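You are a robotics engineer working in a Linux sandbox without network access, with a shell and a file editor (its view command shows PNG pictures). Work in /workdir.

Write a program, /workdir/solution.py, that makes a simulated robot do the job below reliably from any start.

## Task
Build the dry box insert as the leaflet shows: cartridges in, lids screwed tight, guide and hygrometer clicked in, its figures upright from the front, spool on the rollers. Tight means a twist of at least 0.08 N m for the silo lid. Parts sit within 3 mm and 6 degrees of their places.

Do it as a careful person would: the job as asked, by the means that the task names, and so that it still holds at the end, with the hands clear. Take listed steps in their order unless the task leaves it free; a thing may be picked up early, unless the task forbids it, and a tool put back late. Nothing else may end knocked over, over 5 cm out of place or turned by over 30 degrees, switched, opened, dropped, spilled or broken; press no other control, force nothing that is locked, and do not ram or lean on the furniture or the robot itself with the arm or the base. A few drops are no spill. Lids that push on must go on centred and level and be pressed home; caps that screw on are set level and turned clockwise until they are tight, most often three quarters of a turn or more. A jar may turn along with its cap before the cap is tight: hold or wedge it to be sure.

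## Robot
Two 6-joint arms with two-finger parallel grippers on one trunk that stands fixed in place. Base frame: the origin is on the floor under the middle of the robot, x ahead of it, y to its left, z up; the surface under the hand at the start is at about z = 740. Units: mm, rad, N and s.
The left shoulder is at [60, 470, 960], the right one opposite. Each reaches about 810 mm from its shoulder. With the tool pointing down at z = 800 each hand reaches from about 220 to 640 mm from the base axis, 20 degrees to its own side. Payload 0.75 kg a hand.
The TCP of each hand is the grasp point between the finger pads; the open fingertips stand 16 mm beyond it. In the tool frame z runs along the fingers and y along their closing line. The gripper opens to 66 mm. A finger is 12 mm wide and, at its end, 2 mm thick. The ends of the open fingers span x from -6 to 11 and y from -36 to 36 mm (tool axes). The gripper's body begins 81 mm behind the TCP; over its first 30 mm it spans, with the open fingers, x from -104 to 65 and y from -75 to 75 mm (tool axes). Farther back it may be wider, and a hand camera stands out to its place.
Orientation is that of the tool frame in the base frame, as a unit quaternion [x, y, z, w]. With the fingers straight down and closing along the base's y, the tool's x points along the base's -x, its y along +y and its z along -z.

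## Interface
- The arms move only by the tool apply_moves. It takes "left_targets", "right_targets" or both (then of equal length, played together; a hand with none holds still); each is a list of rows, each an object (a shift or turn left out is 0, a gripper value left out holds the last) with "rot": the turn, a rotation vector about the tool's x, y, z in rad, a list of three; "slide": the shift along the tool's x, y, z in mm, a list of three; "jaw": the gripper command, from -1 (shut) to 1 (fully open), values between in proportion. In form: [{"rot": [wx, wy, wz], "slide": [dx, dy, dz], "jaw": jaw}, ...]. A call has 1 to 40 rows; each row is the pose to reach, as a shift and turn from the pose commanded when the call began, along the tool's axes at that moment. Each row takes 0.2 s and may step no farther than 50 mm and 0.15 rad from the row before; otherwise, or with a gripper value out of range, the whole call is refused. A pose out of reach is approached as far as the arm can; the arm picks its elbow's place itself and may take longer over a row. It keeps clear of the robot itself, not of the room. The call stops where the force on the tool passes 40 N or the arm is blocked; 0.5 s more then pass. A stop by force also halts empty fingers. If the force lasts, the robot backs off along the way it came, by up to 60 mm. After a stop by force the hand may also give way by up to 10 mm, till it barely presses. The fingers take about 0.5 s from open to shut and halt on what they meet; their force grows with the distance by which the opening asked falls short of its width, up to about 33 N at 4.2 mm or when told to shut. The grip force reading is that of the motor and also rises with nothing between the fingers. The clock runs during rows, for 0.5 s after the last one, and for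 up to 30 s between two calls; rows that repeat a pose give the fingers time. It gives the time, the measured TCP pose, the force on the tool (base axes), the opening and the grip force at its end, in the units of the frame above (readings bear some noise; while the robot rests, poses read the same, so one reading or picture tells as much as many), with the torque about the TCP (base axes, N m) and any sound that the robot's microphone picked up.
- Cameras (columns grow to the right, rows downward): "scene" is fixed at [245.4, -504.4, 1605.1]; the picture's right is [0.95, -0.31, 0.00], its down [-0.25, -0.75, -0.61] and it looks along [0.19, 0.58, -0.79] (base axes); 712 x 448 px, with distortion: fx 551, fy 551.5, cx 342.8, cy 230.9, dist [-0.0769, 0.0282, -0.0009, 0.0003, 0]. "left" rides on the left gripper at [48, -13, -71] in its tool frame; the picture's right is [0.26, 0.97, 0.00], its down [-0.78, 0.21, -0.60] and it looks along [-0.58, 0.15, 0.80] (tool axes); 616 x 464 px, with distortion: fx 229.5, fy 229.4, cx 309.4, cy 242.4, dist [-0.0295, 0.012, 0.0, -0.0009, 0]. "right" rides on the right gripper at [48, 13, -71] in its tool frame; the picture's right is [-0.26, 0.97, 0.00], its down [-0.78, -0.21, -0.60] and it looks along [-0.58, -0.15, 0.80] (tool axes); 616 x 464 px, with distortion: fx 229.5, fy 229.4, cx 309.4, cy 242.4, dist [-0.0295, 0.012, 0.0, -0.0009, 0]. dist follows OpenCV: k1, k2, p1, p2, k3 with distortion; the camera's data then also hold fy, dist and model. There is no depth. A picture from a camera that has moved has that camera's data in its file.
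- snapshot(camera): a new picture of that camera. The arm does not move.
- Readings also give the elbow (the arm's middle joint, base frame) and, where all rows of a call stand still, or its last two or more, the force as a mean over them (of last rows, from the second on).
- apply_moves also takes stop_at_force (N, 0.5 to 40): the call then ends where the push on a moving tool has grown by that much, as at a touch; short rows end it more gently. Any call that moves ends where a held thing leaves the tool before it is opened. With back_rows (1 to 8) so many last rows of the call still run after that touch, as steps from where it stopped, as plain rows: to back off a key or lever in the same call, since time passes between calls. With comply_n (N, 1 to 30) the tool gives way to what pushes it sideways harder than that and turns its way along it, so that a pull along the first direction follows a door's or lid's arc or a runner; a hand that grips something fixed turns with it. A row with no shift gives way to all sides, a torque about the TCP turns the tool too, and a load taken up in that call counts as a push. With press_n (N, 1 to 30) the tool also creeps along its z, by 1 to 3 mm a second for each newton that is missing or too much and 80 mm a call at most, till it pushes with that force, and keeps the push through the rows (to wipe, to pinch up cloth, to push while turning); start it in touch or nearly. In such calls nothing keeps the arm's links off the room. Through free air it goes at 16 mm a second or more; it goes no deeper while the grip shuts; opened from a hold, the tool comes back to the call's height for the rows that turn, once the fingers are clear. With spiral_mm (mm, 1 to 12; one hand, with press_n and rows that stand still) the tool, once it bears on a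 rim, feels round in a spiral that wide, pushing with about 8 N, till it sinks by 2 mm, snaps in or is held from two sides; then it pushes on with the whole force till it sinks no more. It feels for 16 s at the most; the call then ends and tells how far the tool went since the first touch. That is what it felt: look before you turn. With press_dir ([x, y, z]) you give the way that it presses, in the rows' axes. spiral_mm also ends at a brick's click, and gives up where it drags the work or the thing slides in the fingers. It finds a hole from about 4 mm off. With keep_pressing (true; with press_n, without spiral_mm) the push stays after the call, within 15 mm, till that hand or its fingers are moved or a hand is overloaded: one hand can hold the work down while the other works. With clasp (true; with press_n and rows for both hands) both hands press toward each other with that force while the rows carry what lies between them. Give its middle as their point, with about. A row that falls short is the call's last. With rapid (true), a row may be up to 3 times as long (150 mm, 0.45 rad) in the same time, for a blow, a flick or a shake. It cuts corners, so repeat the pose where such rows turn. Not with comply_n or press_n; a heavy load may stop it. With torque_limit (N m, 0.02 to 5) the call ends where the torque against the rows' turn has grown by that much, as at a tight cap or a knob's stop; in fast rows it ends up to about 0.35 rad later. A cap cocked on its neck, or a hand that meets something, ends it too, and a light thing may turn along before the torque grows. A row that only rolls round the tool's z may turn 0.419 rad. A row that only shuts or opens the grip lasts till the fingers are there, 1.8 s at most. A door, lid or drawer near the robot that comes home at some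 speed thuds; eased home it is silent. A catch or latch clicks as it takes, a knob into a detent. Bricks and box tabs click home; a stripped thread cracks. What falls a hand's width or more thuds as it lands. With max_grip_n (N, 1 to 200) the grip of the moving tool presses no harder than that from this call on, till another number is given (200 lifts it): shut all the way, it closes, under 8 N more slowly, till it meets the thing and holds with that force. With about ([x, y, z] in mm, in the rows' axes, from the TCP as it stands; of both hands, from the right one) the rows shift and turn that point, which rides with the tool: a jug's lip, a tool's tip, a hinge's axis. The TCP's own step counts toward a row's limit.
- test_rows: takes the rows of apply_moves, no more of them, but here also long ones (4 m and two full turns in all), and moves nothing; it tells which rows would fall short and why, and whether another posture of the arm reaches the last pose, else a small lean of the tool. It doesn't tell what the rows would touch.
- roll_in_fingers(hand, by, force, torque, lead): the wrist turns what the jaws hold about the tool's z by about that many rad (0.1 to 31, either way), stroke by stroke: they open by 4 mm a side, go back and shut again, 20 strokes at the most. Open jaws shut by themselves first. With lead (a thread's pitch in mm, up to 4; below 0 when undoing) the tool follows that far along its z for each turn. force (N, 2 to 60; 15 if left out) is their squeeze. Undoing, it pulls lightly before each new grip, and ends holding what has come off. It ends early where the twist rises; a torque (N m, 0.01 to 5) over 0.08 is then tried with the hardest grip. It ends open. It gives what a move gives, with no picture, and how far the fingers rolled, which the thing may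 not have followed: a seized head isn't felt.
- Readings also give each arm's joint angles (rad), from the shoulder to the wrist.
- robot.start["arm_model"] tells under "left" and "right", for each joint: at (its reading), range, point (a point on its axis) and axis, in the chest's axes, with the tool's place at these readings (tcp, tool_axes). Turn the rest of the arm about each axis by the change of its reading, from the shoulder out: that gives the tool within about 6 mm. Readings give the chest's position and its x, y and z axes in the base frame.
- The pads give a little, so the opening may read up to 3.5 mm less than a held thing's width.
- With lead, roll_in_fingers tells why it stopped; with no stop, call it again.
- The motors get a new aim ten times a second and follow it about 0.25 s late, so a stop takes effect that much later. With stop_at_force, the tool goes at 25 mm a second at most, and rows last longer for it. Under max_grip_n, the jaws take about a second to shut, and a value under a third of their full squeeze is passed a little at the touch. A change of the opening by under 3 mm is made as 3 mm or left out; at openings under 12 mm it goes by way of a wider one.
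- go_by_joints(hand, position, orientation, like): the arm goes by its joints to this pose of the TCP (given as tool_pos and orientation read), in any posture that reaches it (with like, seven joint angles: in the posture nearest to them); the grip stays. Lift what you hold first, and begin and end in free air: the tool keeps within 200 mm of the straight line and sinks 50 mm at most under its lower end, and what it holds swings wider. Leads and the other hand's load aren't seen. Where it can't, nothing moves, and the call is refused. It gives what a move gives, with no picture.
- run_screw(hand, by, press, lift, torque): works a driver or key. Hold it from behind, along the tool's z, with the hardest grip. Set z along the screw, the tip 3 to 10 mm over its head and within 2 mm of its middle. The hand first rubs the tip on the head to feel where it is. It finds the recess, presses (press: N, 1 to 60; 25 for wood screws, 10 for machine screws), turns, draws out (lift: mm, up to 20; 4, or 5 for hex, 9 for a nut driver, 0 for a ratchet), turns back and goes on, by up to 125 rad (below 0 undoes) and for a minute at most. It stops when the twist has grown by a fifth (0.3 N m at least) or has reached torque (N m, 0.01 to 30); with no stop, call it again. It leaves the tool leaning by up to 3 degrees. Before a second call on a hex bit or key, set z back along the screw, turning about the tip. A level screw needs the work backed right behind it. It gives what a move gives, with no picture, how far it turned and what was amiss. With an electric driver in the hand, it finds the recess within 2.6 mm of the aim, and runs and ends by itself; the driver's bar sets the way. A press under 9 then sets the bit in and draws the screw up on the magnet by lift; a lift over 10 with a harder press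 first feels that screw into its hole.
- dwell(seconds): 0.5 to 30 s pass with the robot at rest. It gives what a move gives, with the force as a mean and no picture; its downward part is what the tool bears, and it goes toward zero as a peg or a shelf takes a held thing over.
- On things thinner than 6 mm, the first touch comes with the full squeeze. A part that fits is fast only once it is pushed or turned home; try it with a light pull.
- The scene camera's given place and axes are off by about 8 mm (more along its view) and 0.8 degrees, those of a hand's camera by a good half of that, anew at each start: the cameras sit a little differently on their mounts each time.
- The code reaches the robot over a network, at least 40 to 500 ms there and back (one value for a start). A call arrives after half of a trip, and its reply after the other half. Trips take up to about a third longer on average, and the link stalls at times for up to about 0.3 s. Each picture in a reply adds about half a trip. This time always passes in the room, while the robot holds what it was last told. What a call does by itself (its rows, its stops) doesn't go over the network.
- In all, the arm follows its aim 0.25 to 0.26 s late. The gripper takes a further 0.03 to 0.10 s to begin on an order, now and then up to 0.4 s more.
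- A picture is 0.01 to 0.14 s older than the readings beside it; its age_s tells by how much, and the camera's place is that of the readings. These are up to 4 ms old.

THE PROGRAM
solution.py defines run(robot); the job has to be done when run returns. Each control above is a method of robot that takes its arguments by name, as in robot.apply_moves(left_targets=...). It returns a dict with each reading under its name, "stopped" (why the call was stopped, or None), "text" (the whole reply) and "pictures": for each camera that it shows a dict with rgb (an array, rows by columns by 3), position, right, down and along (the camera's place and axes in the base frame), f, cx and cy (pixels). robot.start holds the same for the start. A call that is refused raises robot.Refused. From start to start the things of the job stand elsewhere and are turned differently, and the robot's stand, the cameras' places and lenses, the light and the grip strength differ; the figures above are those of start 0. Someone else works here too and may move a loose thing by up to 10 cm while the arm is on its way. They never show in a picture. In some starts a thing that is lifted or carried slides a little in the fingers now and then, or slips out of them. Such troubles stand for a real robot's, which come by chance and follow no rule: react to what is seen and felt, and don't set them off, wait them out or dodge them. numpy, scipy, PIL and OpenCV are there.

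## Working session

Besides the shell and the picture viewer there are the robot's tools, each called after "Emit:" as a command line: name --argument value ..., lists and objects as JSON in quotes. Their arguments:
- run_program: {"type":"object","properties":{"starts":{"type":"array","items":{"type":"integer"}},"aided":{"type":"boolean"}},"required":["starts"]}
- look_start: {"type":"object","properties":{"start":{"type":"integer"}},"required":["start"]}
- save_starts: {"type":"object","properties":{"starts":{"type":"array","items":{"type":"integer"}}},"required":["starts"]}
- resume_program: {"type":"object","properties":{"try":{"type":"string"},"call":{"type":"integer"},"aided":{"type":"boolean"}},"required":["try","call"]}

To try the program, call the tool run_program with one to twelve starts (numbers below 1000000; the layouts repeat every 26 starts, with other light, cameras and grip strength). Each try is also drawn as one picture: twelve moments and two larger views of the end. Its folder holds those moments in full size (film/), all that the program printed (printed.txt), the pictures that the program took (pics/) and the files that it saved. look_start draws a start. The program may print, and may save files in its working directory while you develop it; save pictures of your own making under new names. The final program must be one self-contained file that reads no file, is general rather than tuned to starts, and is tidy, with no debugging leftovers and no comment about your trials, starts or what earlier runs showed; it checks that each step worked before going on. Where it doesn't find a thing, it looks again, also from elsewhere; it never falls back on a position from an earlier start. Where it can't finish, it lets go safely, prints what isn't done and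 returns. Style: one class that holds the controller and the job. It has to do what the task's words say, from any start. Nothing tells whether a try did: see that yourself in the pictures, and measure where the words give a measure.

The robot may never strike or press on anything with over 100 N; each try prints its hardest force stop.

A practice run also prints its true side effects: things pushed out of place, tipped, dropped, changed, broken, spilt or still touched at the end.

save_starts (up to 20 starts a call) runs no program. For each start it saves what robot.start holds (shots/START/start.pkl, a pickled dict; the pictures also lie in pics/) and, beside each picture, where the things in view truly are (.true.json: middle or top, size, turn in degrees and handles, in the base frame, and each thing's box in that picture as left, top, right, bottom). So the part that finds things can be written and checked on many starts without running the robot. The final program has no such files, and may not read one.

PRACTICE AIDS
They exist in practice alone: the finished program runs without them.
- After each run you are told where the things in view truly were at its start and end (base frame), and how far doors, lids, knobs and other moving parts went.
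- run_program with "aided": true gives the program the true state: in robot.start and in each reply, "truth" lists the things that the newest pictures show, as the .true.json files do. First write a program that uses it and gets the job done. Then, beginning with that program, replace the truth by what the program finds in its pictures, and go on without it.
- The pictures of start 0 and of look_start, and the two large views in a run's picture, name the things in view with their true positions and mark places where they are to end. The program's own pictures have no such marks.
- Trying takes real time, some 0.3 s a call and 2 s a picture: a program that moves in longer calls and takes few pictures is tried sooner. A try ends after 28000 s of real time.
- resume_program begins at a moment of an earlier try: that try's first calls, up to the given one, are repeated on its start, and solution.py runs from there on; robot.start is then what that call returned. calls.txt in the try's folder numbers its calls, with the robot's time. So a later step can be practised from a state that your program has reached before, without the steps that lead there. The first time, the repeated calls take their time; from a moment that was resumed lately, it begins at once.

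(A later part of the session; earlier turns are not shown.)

```bash
cd /workdir && cat src/m_control.py src/n_handle.py
```

```text
# ---------------------------------------------------------------- the controller and the job

class Builder:
    def __init__(self, robot):
        self.robot = robot
        start = robot.start
        chest = pose(start["chest position"], np.array(start["chest axes"]).T)
        self.arms = {hand: make_arm(start["arm_model"][hand], chest) for hand in HANDS}
        self.note(start)
        for number, (hand, arm) in enumerate(self.arms.items()):
            arm.aim, arm.lag, arm.way, arm.strain = arm.joints.copy(), LAG.copy(), np.zeros(6), np.zeros(6)
            arm.lost, arm.load, arm.held, arm.weight, arm.jaw = True, None, None, 0.0, 1.0
            arm.slot = slice(15 * number, 15 * number + 15)
            arm.mount = inverse(forward(arm, arm.joints)[0]) @ make_view(start["pictures"][hand])["given"]
            arm.looked = arm.joints.copy()
        # One Kalman filter holds the errors of both arms and the chassis' x, y and yaw.
        self.state = np.zeros(33)
        self.spread = np.diag(np.r_[ARM_DOUBT, ARM_DOUBT, 1, 1, 1] ** 2)
        self.forms = {kind: make() for kind, make in SHAPES.items()}
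        self.body = SimpleNamespace(kind="chassis", place=np.eye(4), state="seated", seat=np.eye(4))
        self.things, self.holders = [self.body], []
        self.steps = [(kind, seat) for kind, spec in KINDS.items() for seat in spec.seats]

    # ------------------------------------------------------------ moving

    def note(self, reply):
        self.reply = reply
        for hand, arm in self.arms.items():
            joints = np.array(reply[hand + "_joint angles"])[JOINTS]
            tool, rates = forward(arm, joints)
            miss = reply[hand + "_tool_pos"] - tool[:3, 3]
            arm.joints = joints + rates[:3].T @ np.linalg.solve(rates[:3] @ rates[:3].T + 1e4 * np.eye(3), miss)
            arm.opening = reply[hand + "_opening"]

    def tool(self, hand):
        arm = self.arms[hand]
        return true_tool(arm, arm.joints, self.state[arm.slot])

    def joints(self, hand, tool):
        arm = self.arms[hand]
        return joints_for(arm, tool, self.state[arm.slot])

    def send(self, hand, aims, **options):
        """Gives the joints these aims, one a row. Tells why the robot stopped, if it did."""
        arm = self.arms[hand]
        poses = [forward(arm, arm.aim)[0]]
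        for aim in aims:
            step = gap(poses[-1], forward(arm, aim)[0])
            count = int(max(np.linalg.norm(step[:3]) / 48, np.linalg.norm(step[3:]) / 0.14)) + 1
            poses += [poses[-1] @ nudge(step * k / count) for k in range(1, count + 1)]
        for first in range(0, len(poses) - 1, 40):
            steps = [gap(poses[first], one) for one in poses[first + 1:first + 41]]
            rows = [{"slide": step[:3].tolist(), "rot": step[3:].tolist(), "jaw": arm.jaw} for step in steps]
            self.note(self.robot.apply_moves(**{hand + "_targets": rows}, **options))
            if self.reply["stopped"]:
                break
        arm.aim = aims[-1]
        if self.reply["stopped"] or "press_n" in options or "out of reach" in self.reply["text"]:
            self.lose_aim(hand)
        return self.reply["stopped"]

    def lose_aim(self, hand):
        """The robot has shifted the commanded pose by itself: the next free move will tell where to."""
        arm = self.arms[hand]
        arm.aim, arm.strain, arm.lost = arm.joints.copy(), np.zeros(6), True

    @staticmethod
    def lag(arm, tool):
        return (arm.lag.mean(0) + arm.way * (arm.lag[0] - arm.lag[1]) / 2) * lag_scale(arm, tool)

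    def follow(self, hand, tools, push=0.0, free=True, **options):
        """Leads the tool through these poses, aiming ahead of each joint by its friction and its load.
        A downward push (N) is built up on the way."""
        arm = self.arms[hand]
        path = [self.joints(hand, tool) for tool in tools]
        before, at, aim, aims = arm.joints, arm.joints, arm.aim - arm.strain, []
        strain = forward(arm, path[-1])[1][2] * (arm.weight - push) / 1000 / STIFFNESS
        for tool, joints, share in zip(tools, path, np.linspace(0, 1, len(path) + 1)[1:]):
            going = np.abs(joints - at) > 0.0007
            arm.way = np.where(going, np.sign(joints - at), arm.way)
            at = np.where(going, joints, at)
            aim = np.where(going, joints - self.lag(arm, tool), aim)
            aims.append(aim + share * strain + (1 - share) * arm.strain)
        arm.strain = strain
        stopped = self.send(hand, aims + aims[-1:], **options)
        if free and not push and not stopped:
            surprise = np.where(np.abs(at - before) > 0.004, arm.joints - arm.aim + strain - self.lag(arm, tools[-1]), 0)
            if arm.lost:
                arm.aim = arm.aim + surprise
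            else:
                arm.lag += np.clip(surprise, -0.01, 0.01) * np.where(arm.way == np.array([[1], [-1]]), 0.15, 0.05)
        return stopped

    def route(self, hand, target, corners=(), speed=1.0):
        """Tool poses along straight lines through the corners to a pose, easing in and out. The tool
        turns about the vertical in the sense that its roll joint allows."""
        arm = self.arms[hand]
        start = self.tool(hand)
        change = self.joints(hand, target) - arm.joints
        spin = sum(forward(arm, arm.joints + share * change)[1][5] @ change for share in (0.1, 0.3, 0.5, 0.7, 0.9)) / 5
        turn = target[:3, :3] @ start[:3, :3].T
        yaw = spin + wrap(np.arctan2(turn[1, 0] - turn[0, 1], turn[0, 0] + turn[1, 1]) - spin)
        tilt = rot_vector(rot(-EZ * yaw) @ turn)
        points = np.array([start[:3, 3], *corners, target[:3, 3]])
        marks = np.r_[0, np.cumsum(np.linalg.norm(np.diff(points, axis=0), axis=1) + 1e-6)]
        span = max(marks[-1] / 40, np.hypot(yaw, np.linalg.norm(tilt)) / 0.13) / speed
        shares = np.sin(np.linspace(0, np.pi / 2, int(span + 1.5 * np.sqrt(span)) + 2)[1:]) ** 2
        return [pose([np.interp(share * marks[-1], marks, points[:, k]) for k in range(3)],
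                     rot(EZ * yaw * share) @ rot(tilt * share) @ start[:3, :3]) for share in shares]

    def move(self, hand, target, corners=(), speed=1.0, **options):
        return self.follow(hand, self.route(hand, target, corners, speed), **options)

    def swing(self, hand, target):
        """Goes to a pose by the joints, as is needed where the wrist has to bend the other way."""
        arm = self.arms[hand]
        arm.way = np.zeros(6)
        joints = self.joints(hand, target) - self.lag(arm, target)
        tool = forward(arm, joints)[0]
        self.note(self.robot.go_by_joints(hand=hand, position=tool[:3, 3].tolist(), like=np.insert(joints, 2, 0).tolist(),
                                          orientation=Rotation.from_matrix(tool[:3, :3]).as_quat().tolist()))
        arm.aim, arm.strain, arm.lost = joints, np.zeros(6), False

    def grip(self, hand, opening, **options):
        arm = self.arms[hand]
        arm.jaw = float(np.clip(opening / 33 - 1, -1, 1))
        self.send(hand, [arm.aim], **options)
        return arm.opening

    # ------------------------------------------------------------ seeing

    def look(self, hand):
        arm = self.arms[hand]
        view = make_view(self.robot.snapshot(camera=hand)["pictures"][hand])
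        view.update(hand=hand, joints=arm.joints, cover=[(fingers_shape(arm.opening)[1], inverse(arm.mount), 1.5)])
        # The step at the tool stands for flex that changes as the arm moves.
        keep = np.ones(33)
        keep[arm.slot][9:] = np.exp(-np.linalg.norm(arm.joints - arm.looked) / 1.5)
        fresh = np.zeros(33)
        fresh[arm.slot] = ARM_DOUBT ** 2
        self.state *= keep
        self.spread = self.spread * np.outer(keep, keep) + np.diag(fresh * (1 - keep ** 2))
        arm.looked = arm.joints
        return view

    def camera(self, view, state=None):
        arm = self.arms[view["hand"]]
        return true_tool(arm, view["joints"], (self.state if state is None else state)[arm.slot]) @ arm.mount

    def chassis(self, state=None):
        x, y, yaw = (self.state if state is None else state)[30:]
        return flat(x, y, TABLE, yaw)

    def put_chassis(self, place, shift, turn):
        self.state[30:] = *place[:2, 3], heading(place[:3, 0])
        self.spread[30:] = self.spread[:, 30:] = 0
        self.spread[30:, 30:] = np.diag([shift, shift, turn]) ** 2
        self.place_seated()

    def place_seated(self):
        for thing in self.things:
            if thing.state == "seated":
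                thing.place = self.chassis() @ thing.seat

    def find_mount(self, hand):
        """Finds where the camera sits on the hand from the open fingers in its picture."""
        arm = self.arms[hand]
        view = dict(self.look(hand), cover=[])
        form, given = fingers_shape(arm.opening)[0], inverse(arm.mount)
        fits = []
        for shift in [(0, 0, 0), *(5 * np.eye(3)), *(-5 * np.eye(3))]:
            start = slide_shape(view, form, given @ pose(shift), 30)[0]
            fits.append(fit_shape(view, form, start, [4, 4, 4, 0.008, 0.008, 0.008],
                                  reaches=(16, 12, 8, 6, 4, 3, 2, 2), prior=given))
        best = max(fits, key=lambda fit: fit["count"])
        if best["share"] > 0.7:
            arm.mount = inverse(best["place"])
        return best["share"] > 0.7

    def cover(self, view, but=None):
        """The things that may hide something in a picture."""
        arm, back = self.arms[view["hand"]], inverse(self.camera(view))
        places = [(one, inverse(arm.mount) @ arm.held if one is arm.load else back @ one.place)
                  for one in self.things if one is not but and (one.state != "held" or one is arm.load)]
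        return [(self.forms[one.kind], place, 1.0) for one, place in places]

    def see_chassis(self, view):
        """Fits the chassis in a hand's picture and learns from it. Tells whether it was there."""
        def shown(state):
            return inverse(self.camera(view, state)) @ self.chassis(state)

        form, prior, cover = self.forms["chassis"], shown(self.state), self.cover(view, self.body)
        steps = np.diag(np.sqrt(np.diag(self.spread))) / 100
        rates = np.array([gap(prior, shown(self.state + step)) / step.sum() for step in steps]).T
        doubt = rates @ self.spread @ rates.T + np.diag([0.15, 0.15, 0.2, 0.0015, 0.0015, 0.0007]) ** 2
        fit = fit_shape(view, form, prior, doubt, cover, (4, 3, 2, 2))
        if fit["share"] < 0.7:
            start = slide_shape(view, form, prior, 30, cover)[0]
            other = fit_shape(view, form, start, doubt, cover, (12, 8, 8, 6, 4, 3, 2, 2), prior)
            fit = max(fit, other, key=lambda one: one["count"])
        step = gap(prior, fit["place"])
        self.last_fit = fit, step @ np.linalg.solve(doubt, step)
        if fit["share"] < 0.5 or fit["count"] < 60 or step @ np.linalg.solve(doubt, step) > 80:
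            return False
        gain = self.spread @ rates.T @ np.linalg.inv(doubt)
        self.state = self.state + gain @ step
        self.state = self.state + gain @ gap(shown(self.state), fit["place"])
        left = np.linalg.inv(np.linalg.inv(doubt) + fit["info"] / 2)
        self.spread = self.spread - gain @ (doubt - left) @ gain.T
        self.place_seated()
        return True

    def see(self, view, thing, shift=6.0, turn=0.1):
        """Fits a loose thing near where it is believed to be. Tells whether it was there."""
        camera, form = self.camera(view), self.forms[thing.kind]
        prior = inverse(camera) @ thing.place
        axes = np.kron(np.eye(2), thing.place[:3, :3])
        doubt = axes.T @ np.diag([shift, shift, *thing.play, thing.play[1], turn]) ** 2 @ axes
        cover = self.cover(view, thing)
        fit = fit_shape(view, form, prior, doubt, cover, (5, 4, 3, 2, 2))
        if fit["share"] < 0.75:
            start = slide_shape(view, form, prior, int(min(3 * shift * view["f"] / prior[2, 3], 40)), cover)[0]
            fit = max(fit, fit_shape(view, form, start, doubt, cover, (8, 6, 4, 3, 2, 2), prior),
                      key=lambda one: one["count"])
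        self.last_fit = fit, gap(prior, fit["place"])
        if fit["share"] < 0.5 or fit["count"] < 18:
            return False
        thing.place = camera @ fit["place"]
        return True

    def see_load(self, view):
        """Fits the held thing in its own hand's picture. Tells whether it was there."""
        arm = self.arms[view["hand"]]
        prior = inverse(arm.mount) @ arm.held
        axes = np.kron(np.eye(2), arm.held[:3, :3])
        doubt = axes.T @ np.diag([2, 0.4, 2, 0.01, 0.04, 0.02]) ** 2 @ axes
        form = self.forms[arm.load.kind]
        fit = max((fit_shape(view, form, prior, doubt * scale, (), reaches)
                   for scale, reaches in ((1, (5, 4, 3, 2, 2)), (6, (20, 16, 12, 8, 6, 4, 3, 2, 2)))),
                  key=lambda one: one["count"])
        self.last_fit = fit, gap(prior, fit["place"])
        if fit["share"] < 0.5 or fit["count"] < 25:
            return False
        arm.held = arm.mount @ fit["place"]
        return True

    # ------------------------------------------------------------ keeping clear

    def room(self, points, skip=()):
        """How far the nearest of these points is from the table, the robot's stand and the things."""
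        gaps = [points[:, 2].min() - TABLE + 6, np.maximum(points[:, 0] - 190, points[:, 2] - 845).min()]
        return min(gaps + [distance_to(self.forms[one.kind], carry(inverse(one.place), points)).min()
                           for one in self.things if one.state != "held" and all(one is not other for other in skip)])

    def effort(self, hand, tool, reach_limit=REACH):
        """A cost for the arm's posture at a pose; infinite where it can't take it."""
        arm = self.arms[hand]
        reach = np.linalg.norm(wrist_reach(arm, tool))
        if reach > reach_limit:
            return np.inf
        joints = self.joints(hand, tool)
        if (np.minimum(joints - arm.limits[0], arm.limits[1] - joints) < JOINT_MARGINS).any() or abs(joints[4]) < 0.25:
            return np.inf
        return (max(reach - 560, 0) ** 2 / 200 + 0.5 * joints[5] ** 2 + 30 * max(0.55 - abs(joints[4]), 0)
                + (joints[3] - arm.joints[3]) ** 2)

    def viewpoint(self, hand, point, distance, yaw=None):
        """An easy tool pose from which the hand's camera sees a point from that far, looking toward yaw if it can."""
        arm, options = self.arms[hand], []
        outward = heading(point - arm.points[1])
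        for turn in np.radians(np.arange(-120, 121, 20)):
            for pitch in np.radians([0, 10, 20, 30]):
                for ahead in (0.3, 0.45, 0.6):
                    axes = pointing(outward + turn, pitch)
                    tool = pose(point - axes @ (arm.mount[:3, 3] + distance * unit((-ahead, 0, 1))), axes)
                    off = wrap(outward + turn - (outward if yaw is None else yaw))
                    options.append((self.effort(hand, tool) + 6 * abs(off) + 6 * pitch + 8 * abs(ahead - 0.4), tool))
        for cost, tool in sorted(options, key=lambda one: one[0]):
            if cost < np.inf and self.room(carry(tool, hand_points(66))) > 20:
                return tool
        return None

    def travel(self, hand, target):
        """Takes the hand and its load to a pose, rising as far as the things on the way ask."""
        arm = self.arms[hand]
        if arm.lost:
            self.swing(hand, self.tool(hand))
        if arm.joints[4] * self.joints(hand, target)[4] < 0:
            self.move(hand, pose((*self.tool(hand)[:2, 3], max(self.tool(hand)[2, 3], 980)), self.tool(hand)[:3, :3]))
            self.swing(hand, pose((*target[:2, 3], max(target[2, 3], 1000)), target[:3, :3]))
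        points = hand_points(max(arm.opening, 33 * (arm.jaw + 1)))
        if arm.load:
            points = np.vstack([points, carry(arm.held, self.forms[arm.load.kind]["edges"][::4, :3])])
        start = self.tool(hand)
        enough = min(14, *(self.room(carry(end, points)) - 2 for end in (start, target)))
        for rise in (None, 0, 15, 30, 50, 75, 100, 140):
            top = max(start[2, 3], target[2, 3]) + (rise or 0)
            corners = [] if rise is None else [(*end[:2, 3], top) for end in (start, target)]
            if self.room(np.vstack([carry(tool, points) for tool in self.route(hand, target, corners, 0.5)])) > enough:
                break
        return self.move(hand, target, corners, 0.7 if arm.load else 1.0)
```

```bash
cd /workdir && cat src/o_stand.py src/p_pick.py src/q_fit.py x/base.py x/e7.py
```

```text
    def park(self, hand):
        side = 1 if hand == "left" else -1
        place = pose((300, 520 * side, 980), pointing(0.3 * side))
        if np.linalg.norm(self.tool(hand)[:3, 3] - place[:3, 3]) > 50:
            self.travel(hand, place)

    def use(self, hand):
        """Gets the other hand out of the way."""
        self.park(HANDS[hand == "left"])
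        return self.arms[hand]

    # ------------------------------------------------------------ standing the chassis within reach

    def discs(self, skip=None):
        return self.holders + [(*one.place[:2, 3], KINDS[one.kind].radius)
                               for one in self.things if one.state == "loose" and one is not skip]

    def seat_tools(self, kind, seat):
        """Tool poses in the chassis' axes from which a step can be done, each with a cost."""
        if kind == "spool":
            spool = self.loose("spool")[0]
            grasp = self.choose_grasp("left", spool)
            if grasp is not None:
                return [(tool, 0) for tool in landings(kind, inverse(grasp) @ spool.place, seat)]
        return grasps(kind, seat)[:None if KINDS[kind].hand == "left" else 1]

    def plan_way(self):
        """The way to a stand at which the next step can be done, and as many after it as may be."""
        discs = self.discs()

        def toll(stands):
            places = stand_poses(stands)
            spare = np.max([spare_reach(arm, places @ pose((x, 0, 30), DOWN))
                            for arm in self.arms.values() for x in (-SILO_X, SILO_X)], 0)
            return 1 + np.maximum(25 - chassis_gaps(stands, discs), 0) ** 2 / 30 + np.maximum(-spare, 0) / 20

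        def price(stands):
            places = stand_poses(stands)
            spare = np.array([np.max([spare_reach(self.arms[KINDS[kind].hand], places @ tool) - 3 * cost
                                      for tool, cost in self.seat_tools(kind, seat)], 0) for kind, seat in self.steps])
            doable = np.cumprod(spare > 2, 0)
            return (1e5 * (1 - doable[0]) + 1500 * (1 - doable[-1]) + 300 * (1 - doable).sum(0)
                    + (doable * np.maximum(22 - spare, 0) ** 2).sum(0) / 3
                    + 5 * np.maximum(22 - chassis_gaps(stands, discs), 0) ** 2)

        return cheapest_way(self.state[30:], toll, price)

    def choose_handle(self, way):
        """The hand and the grip, on a bare silo or the guide's socket, that get farthest along a way."""
        taken = [(one.kind, one.seat[0, 3]) for one in self.things if one.state == "seated"]
        grips = [(*grasp, 37) for x in (-SILO_X, SILO_X) if ("lid", x) not in taken
                 for grasp in grasps_from_above((x, 0, 36), np.radians(np.arange(0, 360, 15)))]
        if ("guide", SOCKET_X) not in taken:
            grips += [(tool, cost + 3, 27) for tool, cost in grasps_from_above((SOCKET_X, 0, 15), (0, np.pi))]
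        places, options = stand_poses(way), []
        for hand, arm in self.arms.items():
            for grip, cost, width in grips:
                count = np.argmin(np.r_[spare_reach(arm, places @ grip) > 0, False])
                options.append((cost + 0.02 * grip[:2, 3] @ -grip[:2, 0], count, hand, grip, width))
        best, choice = -np.inf, None
        seated = [one for one in self.things if one.state == "seated"]
        for cost, count, hand, grip, width in sorted(options, key=lambda one: one[0] - 10 * one[1]):
            if count < 2 or 10 * count - cost < best:
                break
            points, tools, efforts = hand_points(width + 20), places @ grip, []
            if self.room(carry(tools[0], points), [self.body]) < 2:
                continue
            for before, tool in zip([tools[0], *tools], tools[:count]):
                effort = self.effort(hand, tool)
                if (effort == np.inf or np.abs(self.joints(hand, tool) - self.joints(hand, before)).max() > 1
                        or self.room(carry(tool, points), seated) < 6):
                    break
                efforts.append(effort)
            if len(efforts) > 1 and 10 * len(efforts) - cost - max(efforts) > best:
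                best, choice = 10 * len(efforts) - cost - max(efforts), (hand, grip, width, places[:len(efforts)])
        return choice

    def drag(self, hand, grip, width, places):
        arm = self.use(hand)
        self.travel(hand, self.chassis() @ grip @ pose((0, 0, -90)))
        self.grip(hand, width + 20)
        for back in (35, 0):
            if not self.see_chassis(self.look(hand)):
                return
            self.move(hand, self.chassis() @ grip @ pose((0, 0, -back)), speed=0.6)
        if abs(self.grip(hand, 0) - width) < 5:
            hold = inverse(self.chassis()) @ self.tool(hand)
            halves = [a @ nudge(gap(a, b) * share) for a, b in zip(places, places[1:]) for share in (0.5, 1)]
            self.follow(hand, [pose(EZ) @ place @ grip for place in halves], free=False)
            self.put_chassis(self.tool(hand) @ inverse(hold), 4, 0.04)
        self.grip(hand, width + 20)
        self.move(hand, self.tool(hand) @ pose((0, 0, -90)))
        self.see_chassis(self.look(hand))

    def stand_chassis(self):
        for _ in range(6):
            way = self.plan_way()
            choice = self.choose_handle(way) if len(way) > 1 else None
            if choice is None:
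                return
            self.drag(*choice)

    # ------------------------------------------------------------ taking and setting down

    def loose(self, kind):
        return [one for one in self.things if one.kind == kind and one.state == "loose"]

    def choose_landing(self, hand, thing, held, goal, spins=(0,)):
        """The cost and the pose of the easiest tool pose that brings a held thing to its goal."""
        spec, options = KINDS[thing.kind], [(np.inf, None)]
        points = hand_points(spec.width + 10)
        for tool in [tool for spin in spins for tool in landings(thing.kind, held, goal @ flat(0, 0, 0, spin))]:
            cost = self.effort(hand, tool) + 0.03 * (self.chassis() - tool)[:3, 3] @ tool[:3, 0]
            if cost < min(one[0] for one in options):
                room = self.room(carry(tool, points), [thing])
                options.append((cost + 0.3 * max(6 - room, 0) ** 2 if room > -2 else np.inf, tool))
        return min(options, key=lambda one: one[0])

    def choose_grasp(self, hand, thing, goal=None):
        """The easiest tool pose that grips a thing; with a goal, one in which it can be taken there."""
        best, choice, points = np.inf, None, hand_points(KINDS[thing.kind].wide)
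        for cost, tool in sorted(((cost + self.effort(hand, tool), tool) for tool, cost in grasps(thing.kind, thing.place)),
                                 key=lambda one: one[0]):
            if cost - 5 >= best:
                break
            room = self.room(np.vstack([carry(tool @ pose((0, 0, -back)), points) for back in (0, 15, 40)]), [thing])
            cost += 0.15 * max(12 - room, 0) ** 2 if room > 0 else np.inf
            if goal is not None and cost - 5 < best:
                cost += self.choose_landing(hand, thing, inverse(tool) @ thing.place, goal)[0]
            if cost < best:
                best, choice = cost, tool
        return choice

    def over(self, hand, kind, held, goal):
        """The tool pose nearest to the present one at which a part, held like this, is at its goal."""
        return align(kind, self.tool(hand) @ held, goal) @ inverse(held)

    def pick(self, hand, thing, grasp):
        """Looks again on the way to a grasp, grips and lifts. Tells whether the thing came along."""
        arm, spec, held = self.use(hand), KINDS[thing.kind], inverse(grasp) @ thing.place
        self.travel(hand, grasp @ pose((0, 0, -85)))
        self.grip(hand, spec.wide)
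        for back in (40, 0):
            if not self.see(self.look(hand), thing):
                return False
            self.move(hand, self.over(hand, thing.kind, held, thing.place) @ pose((0, 0, -back)), speed=0.6)
        self.see(self.look(hand), thing, 2.0, 0.03)
        if abs(self.grip(hand, 0) - spec.width) > 5:
            self.grip(hand, spec.wide)
            self.move(hand, self.tool(hand) @ pose((0, 0, -85)))
            return False
        arm.load, arm.held, arm.weight, thing.state = thing, inverse(self.tool(hand)) @ thing.place, spec.weight, "held"
        arm.held[1, 3] = held[1, 3]
        self.move(hand, pose(30 * EZ) @ self.tool(hand), speed=0.6)
        return True

    def let_go(self, hand):
        arm = self.arms[hand]
        thing = arm.load
        thing.place, thing.state = self.tool(hand) @ arm.held, "loose"
        arm.load, arm.weight = None, 0.0
        self.grip(hand, KINDS[thing.kind].width + 14)
        away = -self.tool(hand)[:3, 2] if thing.kind == "spool" else EZ
        self.move(hand, pose(70 * away) @ self.tool(hand), speed=0.7)

    def free_spots(self, hand, thing):
        """Places on the table, the best first, where the hand can take a thing from straight above."""
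        spots = np.mgrid[260:640:15.0, -600:600:15.0, TABLE:TABLE + 1].reshape(3, -1).T
        gaps = np.min([np.hypot(*(spots[:, :2] - (x, y)).T) - radius for x, y, radius in self.discs(thing)]
                      + [distance_to(self.forms["chassis"], carry(inverse(self.chassis()), spots))], 0)
        shoulder = self.arms[hand].points[1]
        cost = (np.linalg.norm(spots - thing.place[:3, 3], axis=1) + 10 * np.maximum(80 - gaps, 0)
                + 30 * np.maximum(np.hypot(*(spots - shoulder)[:, :2].T) - 565, 0))
        return [pose(spot) for spot in spots[np.argsort(cost)[:40]]]

    def set_down(self, hand):
        arm = self.arms[hand]
        thing = arm.load
        for goal in self.free_spots(hand, thing):
            tool = self.choose_landing(hand, thing, arm.held, goal, np.radians(np.arange(0, 360, 15)) if thing.kind == "hygrometer" else (0,))[1]
            if tool is not None:
                goal = tool @ arm.held
                self.travel(hand, pose(25 * EZ) @ tool)
                self.see_load(self.look(hand))
                self.move(hand, self.over(hand, thing.kind, arm.held, pose(-EZ) @ goal), speed=0.5, push=5.0)
                break
        self.let_go(hand)
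        thing.place = align(thing.kind, thing.place, goal)

    def miss(self, hand, seat):
        """From the held thing to its seat, in the base's axes."""
        return (self.chassis() @ seat - self.tool(hand) @ self.arms[hand].held)[:3, 3]

    def hover(self, hand, seat):
        """Brings the held thing just over the mouth of its seat, by sight."""
        arm = self.arms[hand]
        kind = arm.load.kind
        mouth = KINDS[kind].mouth
        self.travel(hand, pose((mouth + 35) * EZ) @ self.choose_landing(hand, arm.load, arm.held, self.chassis() @ seat)[1])
        for height in (mouth + 8, None):
            view = self.look(hand)
            ok = self.see_load(view)
            print('   load', ok, self.fitted(), end=' ')
            ok = self.see_chassis(view)
            print('chassis', ok, self.fitted(), 'miss', self.miss(hand, seat))
            if height:
                self.move(hand, self.over(hand, kind, arm.held, pose(height * EZ) @ self.chassis() @ seat), speed=0.5)

    # ------------------------------------------------------------ fitting the parts

    def lower(self, hand, seat, height, **options):
        """Takes the held thing to a height over its seat. Gives the height that it got to."""
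        arm = self.arms[hand]
        goal = pose(height * EZ) @ self.chassis() @ seat
        self.move(hand, self.over(hand, arm.load.kind, arm.held, goal), speed=0.5, free=False, **options)
        return -self.miss(hand, seat)[2]

    def click(self, hand):
        """Presses harder and harder. Tells whether something snapped in."""
        for force in (14, 20, 26, 32):
            self.send(hand, [self.arms[hand].aim] * 6, press_n=force)
            print('  press', force, self.force(hand), self.tool(hand)[:3, 3], self.said())
            if self.reply.get("heard"):
                return True
        return False

    def twist(self, hand):
        """The torque with which the hand's load resists being turned clockwise."""
        return -np.dot(self.reply[hand + "_wrist_torque"], forward(self.arms[hand], self.arms[hand].joints)[0][:3, 2])

    def turn(self, hand, angle, step, **options):
        """Turns the tool clockwise on the spot, following a lid's thread."""
        start = self.tool(hand)
        centre = start[:3, 3]
        angles = np.linspace(0, angle, int(abs(angle) / step) + 2)[1:]
        return self.follow(hand, [pose(centre - EZ * a * LEAD * (a > 0), rot(-EZ * a) @ start[:3, :3]) for a in angles],
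                           free=False, **options)

    def screw(self, hand, seat):
        arm = self.arms[hand]
        total = 0
        for _ in range(6):
            r0 = arm.joints[5]
            stopped = self.turn(hand, min(2.6 - arm.joints[5], 4.5), 0.12, push=5.0, torque_limit=0.1)
            total += arm.joints[5] - r0
            print(' stroke %.1f' % total, self.miss(hand, seat), self.force(hand), self.twist(hand), self.said()); self.rel('lid')
            if stopped:
                break
            self.grip(hand, 58)
            start = self.tool(hand)
            self.move(hand, pose(start[:3, 3], pointing(heading(-start[:3, 0]) + (arm.joints[5] + 2.4) / 2)), speed=1.0, free=False)
            self.move(hand, pose(start[:3, 3], pointing(heading(-self.tool(hand)[:3, 0]) + (arm.joints[5] + 2.4))), speed=1.0, free=False)
            self.grip(hand, 0)
        for _ in range(14):
            r0 = arm.joints[5]
            self.turn(hand, 0.05, 0.02, push=15.0)
            print(' step %.3f' % (arm.joints[5] - r0), self.force(hand), '%.2f' % self.twist(hand), self.said(), end=''); self.rel('lid')
            if self.twist(hand) > 0.7:
                break
        self.tell('chassis')
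import pickle
np.set_printoptions(precision=1,suppress=True,linewidth=200)
DEG=np.array([1,1,1,57.3,57.3,57.3]); R=np.radians
NAMES={'insert chassis':'chassis','spool roller':'roller','desiccant cartridge':'cartridge','sample spool':'spool','silo lid':'lid','hygrometer':'hygrometer','filament guide':'guide'}
def true_things(truth):
    out=[]
    for t in truth:
        k=NAMES.get(t['name']); c=np.array(t['centre']); Y=rot(EZ*R(t['yaw']))
        if k=='chassis': P=pose(np.r_[c[:2],740]+Y@[18.5,27,0],Y)
        elif k=='roller': P=pose(c,Y@rot(EY*np.pi/2))
        elif k=='spool': P=pose(c,Y@rot(EX*np.pi/2))
        elif k: P=pose((*c[:2],t['foot_top_z'][0]),Y)
        else: continue
        out.append((k,P))
    return out
class Dev(Builder):
    def __init__(s,robot):
        s.views=[]; s.moves=[]; s.truth=true_things(robot.start.get('truth',[])); super().__init__(robot)
        s.things+=[SimpleNamespace(kind=k,place=P,state='loose',play=(1.5,.05) if k=='roller' else (.7,.005)) for k,P in s.truth if k!='chassis']
    def true(s,kind,hands=('scene',)):
        return [t for c in hands for t in s.robot.snapshot(camera=c)['truth'] if NAMES.get(t['name'],t['name'])==kind]
    def tell(s,kind,hands=('scene',)):
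        for t in s.true(kind,hands): print('  TRUE',kind,t['centre'],t['yaw'],t['tilt'],t['foot_top_z'])
    def rel(s,kind):
        tr=true_things(s.robot.snapshot(camera='scene')['truth']); C=[P for k,P in tr if k=='chassis']
        for k,P in tr:
            if k==kind and C and np.linalg.norm((P-C[0])[:2,3])<200: Q=inverse(C[0])@P; print('  REL',k,Q[:3,3],'z',Q[:3,2]*10,'x',Q[:3,0]*10)
    def refind(s,kind,hand):
        tr=[P for c in('scene',hand) for k,P in true_things(s.robot.snapshot(camera=c)['truth']) if k==kind]
        for t in s.loose(kind):
            if min(np.linalg.norm((P-t.place)[:3,3]) for P in tr)>15:
                new=[P for P in tr if min(np.linalg.norm((P-o.place)[:3,3]) for o in s.get(kind))>15]
                if new: print('MOVED',kind,t.place[:3,3],new[0][:3,3]); t.place=new[0]
    def take(s,kind,seat):
        h=KINDS[kind].hand; a=s.use(h)
        for _ in range(5):
            opts=[(s.choose_grasp(h,t),t) for t in s.loose(kind)]
            g,t=max([o for o in opts if o[0] is not None],key=lambda o:-o[0][2,2])
            fetch=h=='right' and g[2,2]>-.999
            ok=s.pick(h,t,g if fetch else s.choose_grasp(h,t,s.chassis()@seat)); print(kind,'fetched' if fetch else 'picked',ok,a.opening,s.fitted(),'view',len(s.views)-1)
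            if not ok: s.refind(kind,h)
            elif fetch: s.set_down(h)
            else: return t
    def get(s,kind): return [t for t in s.things if t.kind==kind]
    def fitted(s): f,d=s.last_fit; return '%.2f/%d %s'%(f['share'],f['count'],np.round(d*DEG if np.ndim(d) else d,1))
    def look(s,hand):
        v=super().look(hand); s.views.append(dict(rgb=np.clip(v['image']+.5,0,255).astype(np.uint8),cam=s.camera(v),mount=s.arms[hand].mount,opening=s.arms[hand].opening,chassis=s.chassis(),things=[(t.kind,t.place,t.state) for t in s.things],held=s.arms[hand].load and (s.arms[hand].load.kind,s.arms[hand].held),**{k:v[k] for k in v if k not in('image','cover')})); return v
    def send(s,hand,aims,**o):
        a=s.arms[hand]; st=super().send(hand,aims,**o)
        s.moves.append(dict(hand=hand,aim=aims[-1],joints=a.joints,way=a.way.copy(),lag=s.lag(a,s.tool(hand)),n=len(aims),o=o,read={k:v for k,v in s.reply.items() if k not in('pictures','truth')}))
        if st: print('STOP',st[:150])
        return st
    def follow(s,hand,tools,*a,**o):
        st=super().follow(hand,tools,*a,**o); s.moves[-1].update(err=(s.tool(hand)-tools[-1])[:3,3],turn=gap(tools[-1],s.tool(hand))[3:],dist=np.linalg.norm((tools[-1]-tools[0])[:3,3]),kw=o,lost=s.arms[hand].lost,strain=s.arms[hand].strain); return st
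    def swing(s,hand,target):
        t=s.reply['clock']; super().swing(hand,target); print('  swing',hand,'%.1fs'%(s.reply['clock']-t),(s.tool(hand)-target)[:3,3])
    def said(s): return ' | '.join(l for l in s.reply['text'].splitlines() if not l.startswith(('left_','right_','chest','clock','left joints','right joints')))
    def save(s): pickle.dump(dict(views=s.views,moves=s.moves,state=s.state,arms=s.arms),open('log.pkl','wb'))
    def force(s,h): return np.array(s.reply.get(h+'_mean force',s.reply[h+'_ft_force']))
    def aim_at(s,point,axes,back):
        return pose(np.asarray(point)-back*unit(axes@[-0.25,0,1]),axes)
    def calibrate(s,hands=HANDS):
        s.put_chassis([P for k,P in s.truth if k=='chassis'][0],8,.05); C0=s.chassis(); s.holders=[(*t.place[:2,3],48) for t in s.things if t.kind in('roller','guide')]
        for h,sg in(('left',1),('right',-1)):
            s.park(h)
        for h,sg in(('left',1),('right',-1)):
            if h not in hands: continue
            a=s.arms[h]; m=a.mount; ok=s.find_mount(h); print(h,'mount',ok,gap(m,a.mount)*DEG)
            base=heading(s.chassis()[:3,3]-a.points[1])
            for dy,pit,back in((0,0,230),(-50,15,170),(50,15,170),(0,35,150)):
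                T=s.aim_at(s.chassis()[:3,3],pointing(base+R(dy),R(pit)),back); w=wrist_reach(a,T); n=np.linalg.norm(w)
                if n>585: T[:3,3]-=unit(w*[1,1,0])*(n-585)
                s.move(h,T); ok=s.see_chassis(s.look(h)); f,chi=s.last_fit
                print(' look',ok,'%.2f %d chi %.0f'%(f['share'],f['count'],chi),s.state[a.slot][:6]*1000,s.state[a.slot][6:9],'ch',gap(C0,s.chassis())[[0,1,5]]*[1,1,57.3])
            s.move(h,pose((300,sg*520,980),pointing(sg*.3)))
def run(robot):
    b=Dev(robot); b.calibrate()
    try:
        b.stand_chassis(); print('chassis',b.state[30:]*[1,1,57.3]); b.tell('chassis')
        for kind,seat in [b.steps[i] for i in (0,1,3,5,6,7,8)]:
            h=KINDS[kind].hand; a=b.use(h); spec=KINDS[kind]; t=b.take(kind,seat)
            if not t: continue
            if kind=='spool':
                b.travel(h,pose(30*EZ)@b.choose_landing(h,t,a.held,b.chassis()@seat)[1]); print('load',b.see_load(b.look(h)),b.fitted())
                b.travel('right',b.viewpoint('right',carry(b.chassis(),(0,0,60)),290,b.state[32]+2.5))
                for z in (12,4,None):
                    v=b.look('right'); t.place=b.tool(h)@a.held; t.state='loose'; t.play=(4,.03); b.see_chassis(v); print('  chassis',b.fitted(),end=' '); ok=b.see(v,t); t.state='held'; a.held=inverse(b.tool(h))@t.place
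                    print('spool',ok,b.fitted(),(inverse(b.chassis())@t.place)[:3,3],(inverse(b.chassis())@t.place)[:3,2]*10); b.rel('spool')
                    if z: b.lower(h,seat,z)
                b.lower(h,seat,-1,push=4.); b.rel('spool')
            else:
                b.hover(h,seat)
                for z in (spec.mouth-5,3):
                    got=b.lower(h,seat,z); print('  z',z,'miss',b.miss(h,seat),'F',b.force(h),b.said())
                    if got>z+4: break
            if kind in('hygrometer','guide'): b.rel(kind); b.click(h); b.rel(kind)
            if kind=='lid': b.screw(h,seat)
            b.let_go(h); t.state='seated'; t.seat=seat; b.put_chassis(b.chassis(),5,.03)
            if kind=='spool': h='right'
            v=b.look(h); ok=b.see_chassis(v); print('  chassis',ok,b.fitted(),end=''); t.play=(3,.1); ok=b.see(v,t); print('  seen',ok,b.fitted(),(inverse(b.chassis())@t.place)[:3,3]); b.place_seated()
        b.park('left'); b.park('right')
        for k in('roller','lid','hygrometer','guide','spool'): b.rel(k)
    finally: b.save()
```

```bash
cd /workdir && cat dev.py vv.py vz.py t_station.py t_plan.py build.py ed.py; ls runs shots/0 shots/0/pics; nproc
```

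```text
import pickle, json, sys, os, time, glob
import numpy as np, cv2
from tools_mont import mont
np.set_printoptions(precision=2,suppress=True,linewidth=200)
for _f in ('a_geom','b_shape','c_fit','d_parts','e_arm','f_plan','g_kinds'): exec(open(f'/workdir/src/{_f}.py').read())
def draw(view,items,s=2,crop=None,flip=True):
    im=cv2.resize(np.clip(view['image'][...,::-1],0,255).astype(np.uint8),None,fx=s,fy=s,interpolation=cv2.INTER_CUBIC)
    for it in items:
        form,place=it[:2]; cover=it[2] if len(it)>2 else ()
        _,P,A,H,W=shown_edges(view,form,place,cover)
        if len(P)==0: continue
        px,n=edge_normals(view,place,P,A,H); off,hh=seek_edges(view,px,n,W,2)
        for p,o,h in zip(px,off,hh):
            cv2.circle(im,(int((p[0]+.5)*s),int((p[1]+.5)*s)),1,(0,255,0) if abs(o)<1 and h>2 else (0,0,255),-1)
    if crop is not None:
        x,y,r=[int(v) for v in crop]; im=cv2.copyMakeBorder(im,r*s,r*s,r*s,r*s,0)[max(0,y*s):max(0,y*s)+2*r*s,max(0,x*s):max(0,x*s)+2*r*s]
    return cv2.rotate(im,cv2.ROTATE_180) if flip else im
def refine_dims(make,D,obs,keys,iters=4,reaches=(4,3,2,2),prior=3.0,verbose=True):
    """obs: list of dict(view,place,doubt,cover). joint refinement of dims and poses"""
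    D=dict(D); D0=dict(D)
    for it in range(iters):
        cache={}
        H=np.eye(len(keys))/prior**2; g=np.array([D0[k]-D[k] for k in keys])/prior**2; sh=[]
        reach=reaches[min(it,len(reaches)-1)]
        for o in obs:
            a=o.get('arg',())
            if a not in cache: cache[a]=(make(D,*a),[make({**D,k:D[k]+0.05},*a) for k in keys])
            form,forms=cache[a]
            v=o['view']; f=fit_shape(v,form,o['place'],o['doubt'],o.get('cover',()),(reach+1,reach,2),prior=o.get('prior')); o['place']=C=f['place']; sh.append(f['share'])
            idx,P,A,Hh,W=shown_edges(v,form,C,o.get('cover',()))
            if len(idx)<8: continue
            px,n=edge_normals(v,C,P,A,Hh); off,hh=seek_edges(v,px,n,W,reach)
            w=np.clip((hh-1)/5,0,1)/(1+(off/(0.5*reach))**2)**2
            eye=inverse(C)[:3,3]
            Jd=np.array([((project(v,carry(C,edges_from(fm,eye)[idx,:3]))-px)*n).sum(1)/0.05 for fm in forms]).T
            Jp=pixel_rates(v,C,P,n); App=Jp.T@(Jp*w[:,None])+np.diag(1/np.asarray(o['doubt'],float)**2); Adp=Jd.T@(Jp*w[:,None])
            gp=Jp.T@(w*off)+(gap(C,o['prior'])/np.asarray(o['doubt'],float)**2 if 'prior' in o else 0)
            o['back']=(np.linalg.solve(App,gp),np.linalg.solve(App,Adp.T))
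            H+=Jd.T@(Jd*w[:,None])-Adp@np.linalg.solve(App,Adp.T); g+=Jd.T@(w*off)-Adp@np.linalg.solve(App,gp)
        d=np.linalg.solve(H,g)
        for k,x in zip(keys,d): D[k]+=x
        for o in obs:
            if 'back' in o: b=o.pop('back'); o['place']=o['place']@nudge(b[0]-b[1]@d)
        if verbose: print(it,'share %.2f'%np.mean(sh),'maxstep %.2f'%np.abs(d).max())
    sd=np.sqrt(np.diag(np.linalg.inv(H)))
    print(' '.join(f'{k}={D[k]:.2f}({s:.2f})' for k,s in zip(keys,sd)))
    return D

def toolT(r,h): return pose(r[h+'_tool_pos'],Rotation.from_quat(r[h+'_orientation']).as_matrix())
DEG=np.array([1,1,1,57.3,57.3,57.3])
def mount_of(pic,r,h):
    v=make_view(pic); C=inverse(v['given'])@toolT(r,h); form=fingers_shape(r[h+'_opening'])[0]
    C1,sc=slide_shape(v,form,C,36); f=fit_shape(v,form,C1,[4,4,4,.008,.008,.008],reaches=(24,20,16,12,8,6,4,3,2,2),prior=C)
    return inverse(f['place']),f['share']
def hand_view(l,mount):
    v=make_view(l['pic']); h=l['cam']; v['cover']=[(fingers_shape(l['read'][h+'_opening'])[1],inverse(mount),1.5)]
    v['tool']=toolT(l['read'],h); v['cam']=v['tool']@mount; return v
def true_pose(t,z=None):
    return flat(*t['centre'][:2],740 if z is None else z,np.radians(t['yaw']))
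# usage: vv.py run cols scale idx...   (overlay with +idx)
from dev import *
from types import SimpleNamespace
D=pickle.load(open(glob.glob(f'runs/{sys.argv[1]}*')[0]+'/log.pkl','rb')); V=D['views']; F={k:m() for k,m in SHAPES.items()}; ims=[]; sc=float(sys.argv[3])
print(len(V),''.join(v['hand'][0] for v in V))
for a in sys.argv[4:]:
    over=a.startswith('+'); i=int(a.lstrip('+')); v=dict(V[i]); v['image']=v['rgb'].astype(np.float32); items=[]
    v['cover']=[(fingers_shape(v['opening'])[1],inverse(v['mount']),1.5)] if v['hand']!='scene' else []
    if over:
        items=[(F[k],inverse(v['cam'])@P) for k,P,st in v['things'] if st!='held']
        if v['held']: items.append((F[v['held'][0]],inverse(v['mount'])@v['held'][1]))
    im=draw(v,items,2,flip=v['hand']!='scene'); im=cv2.resize(im,(int(616*sc),int(464*sc)),interpolation=cv2.INTER_AREA); cv2.putText(im,str(i),(5,20),0,.6,(0,255,255),2); ims.append(im)
cv2.imwrite('v/a.png',mont(ims,int(sys.argv[2])))
# usage: vz.py kind radius scale cols run:idx ...  zoomed refit of nearest thing of kind
from dev import *
F={k:m() for k,m in SHAPES.items()}; kind=sys.argv[1]; rad=int(sys.argv[2]); sc=int(sys.argv[3]); ims=[]; cache={}
def load(run,i):
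    if run not in cache: cache[run]=pickle.load(open(glob.glob(f'runs/{run}*')[0]+'/log.pkl','rb'))
    v=dict(cache[run]['views'][i]); v['image']=v['rgb'].astype(np.float32); v['cover']=[(fingers_shape(v['opening'])[1],inverse(v['mount']),1.5)]; return v
for a in sys.argv[5:]:
    run,i=a.split(':'); raw=i.endswith('r'); v=load(run,int(i.rstrip('r')))
    if v['held'] and v['held'][0]==kind: C=inverse(v['mount'])@v['held'][1]
    else: C=min((inverse(v['cam'])@P for k,P,st in v['things'] if k==kind),key=lambda C:np.linalg.norm((v['mount']@C)[:2,3]))
    cover=[(F[k],inverse(v['cam'])@P,.5) for k,P,st in v['things'] if k=='chassis']
    f=fit_shape(v,F[kind],slide_shape(v,F[kind],C,16,cover)[0],[4,4,2,.03,.03,.05],cover,prior=C); print(a,'%.2f/%d'%(f['share'],f['count']),gap(C,f['place'])*DEG)
    mid=F[kind]['edges'][:,:3].mean(0); px=project(v,carry(f['place'],mid))
    ims.append(draw(v,[] if raw else [(F[kind],f['place'],cover)],sc,(*px,rad)))
cv2.imwrite('v/a.png',mont(ims,int(sys.argv[4])))
from dev import *
from an_lay import layout
src=''.join(open(f).read() for f in sorted(glob.glob('src/*.py'))); exec(src); exec(open('x/base.py').read())
class Fake:
    def __init__(s,n):
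        s.start=pickle.load(open(f'shots/{n}/start.pkl','rb')); s.start['truth']=[t for L in layout(n).values() for t in L]
def fake(n):
    b=Dev(Fake(n)); b.put_chassis([P for k,P in b.truth if k=='chassis'][0],8,.05); return b
if __name__=='__main__':
    for n in range(26):
        T=layout(n); print(n,{k.split()[-1]:len(v) for k,v in T.items()})
from t_station import *
import time
for n in [int(a) for a in sys.argv[1:]] or range(26):
    b=fake(n); b.holders=[(*t.place[:2,3],48) for t in b.things if t.kind in('roller','guide')]; t0=time.time(); out='%d from %s'%(n,np.round(b.state[30:]*[1,1,57.3]))
    while b.steps:
        for _ in range(6):
            way=b.plan_way()
            if len(way)<2: break
            c=b.choose_handle(way)
            if c is None: out+=' NOHANDLE'; break
            g=min(chassis_gaps(way[:len(c[3])],b.discs()))
            b.put_chassis(c[3][-1],1,1); out+=' | %s x%.0f p%.0f %d/%d gap %.0f ->%s'%(c[0][0],c[1][0,3],np.degrees(np.arccos(-c[1][2,2])),len(c[3]),len(way),g,np.round(b.state[30:]*[1,1,57.3]))
        while b.steps:
            kind,seat=b.steps[0]; h=KINDS[kind].hand
            if max(spare_reach(b.arms[h],b.chassis()@t)-3*c for t,c in b.seat_tools(kind,seat))<0: out+=' AGAIN'; break
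            b.steps.pop(0); opts=[(b.choose_grasp(h,t,b.chassis()@seat),t) for t in b.loose(kind)]; good=[o for o in opts if o[0] is not None]
            t=(good or opts)[0][1]
            if good: g=good[0][0]; out+=' %s%.0f'%(kind[0],np.degrees(np.arccos(-g[2,2])))
            else: out+=' %s:%s'%(kind[0],'stage' if b.choose_grasp(h,t) is not None else 'NONE')
            t.state='seated'; t.seat=seat; b.place_seated()
        if len(out)>700: break
    print(out,'%.0fs'%(time.time()-t0),flush=True)
import sys,glob
s=''.join(open(f).read() for f in sorted(glob.glob('/workdir/src/*.py')))
for f in sys.argv[1:]: s+='\n\n'+open(f).read()
open('/workdir/solution.py','w').write(s); compile(s,'solution.py','exec'); print(len(s.splitlines()),'lines')
def sub(p,*pairs):
    s=open(p).read()
    for a,b in pairs:
        assert s.count(a)>=1,(p,a); s=s.replace(a,b)
    open(p,'w').write(s)
runs:
002_start1
004_start13
005_start13
006_start7
006_start9
007_start7
008_start7
009_start2
010_start2
010_start25
011_start14
011_start16
011_start2
011_start28
012_start1
012_start6
013_start1
013_start7
014_start1
014_start7
015_start1
015_start8

shots/0:
pics
start.pkl

shots/0/pics:
000_left.json
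000_left.png
000_left.true.json
000_right.json
000_right.png
000_right.true.json
000_scene.json
000_scene.png
000_scene.true.json
2
```

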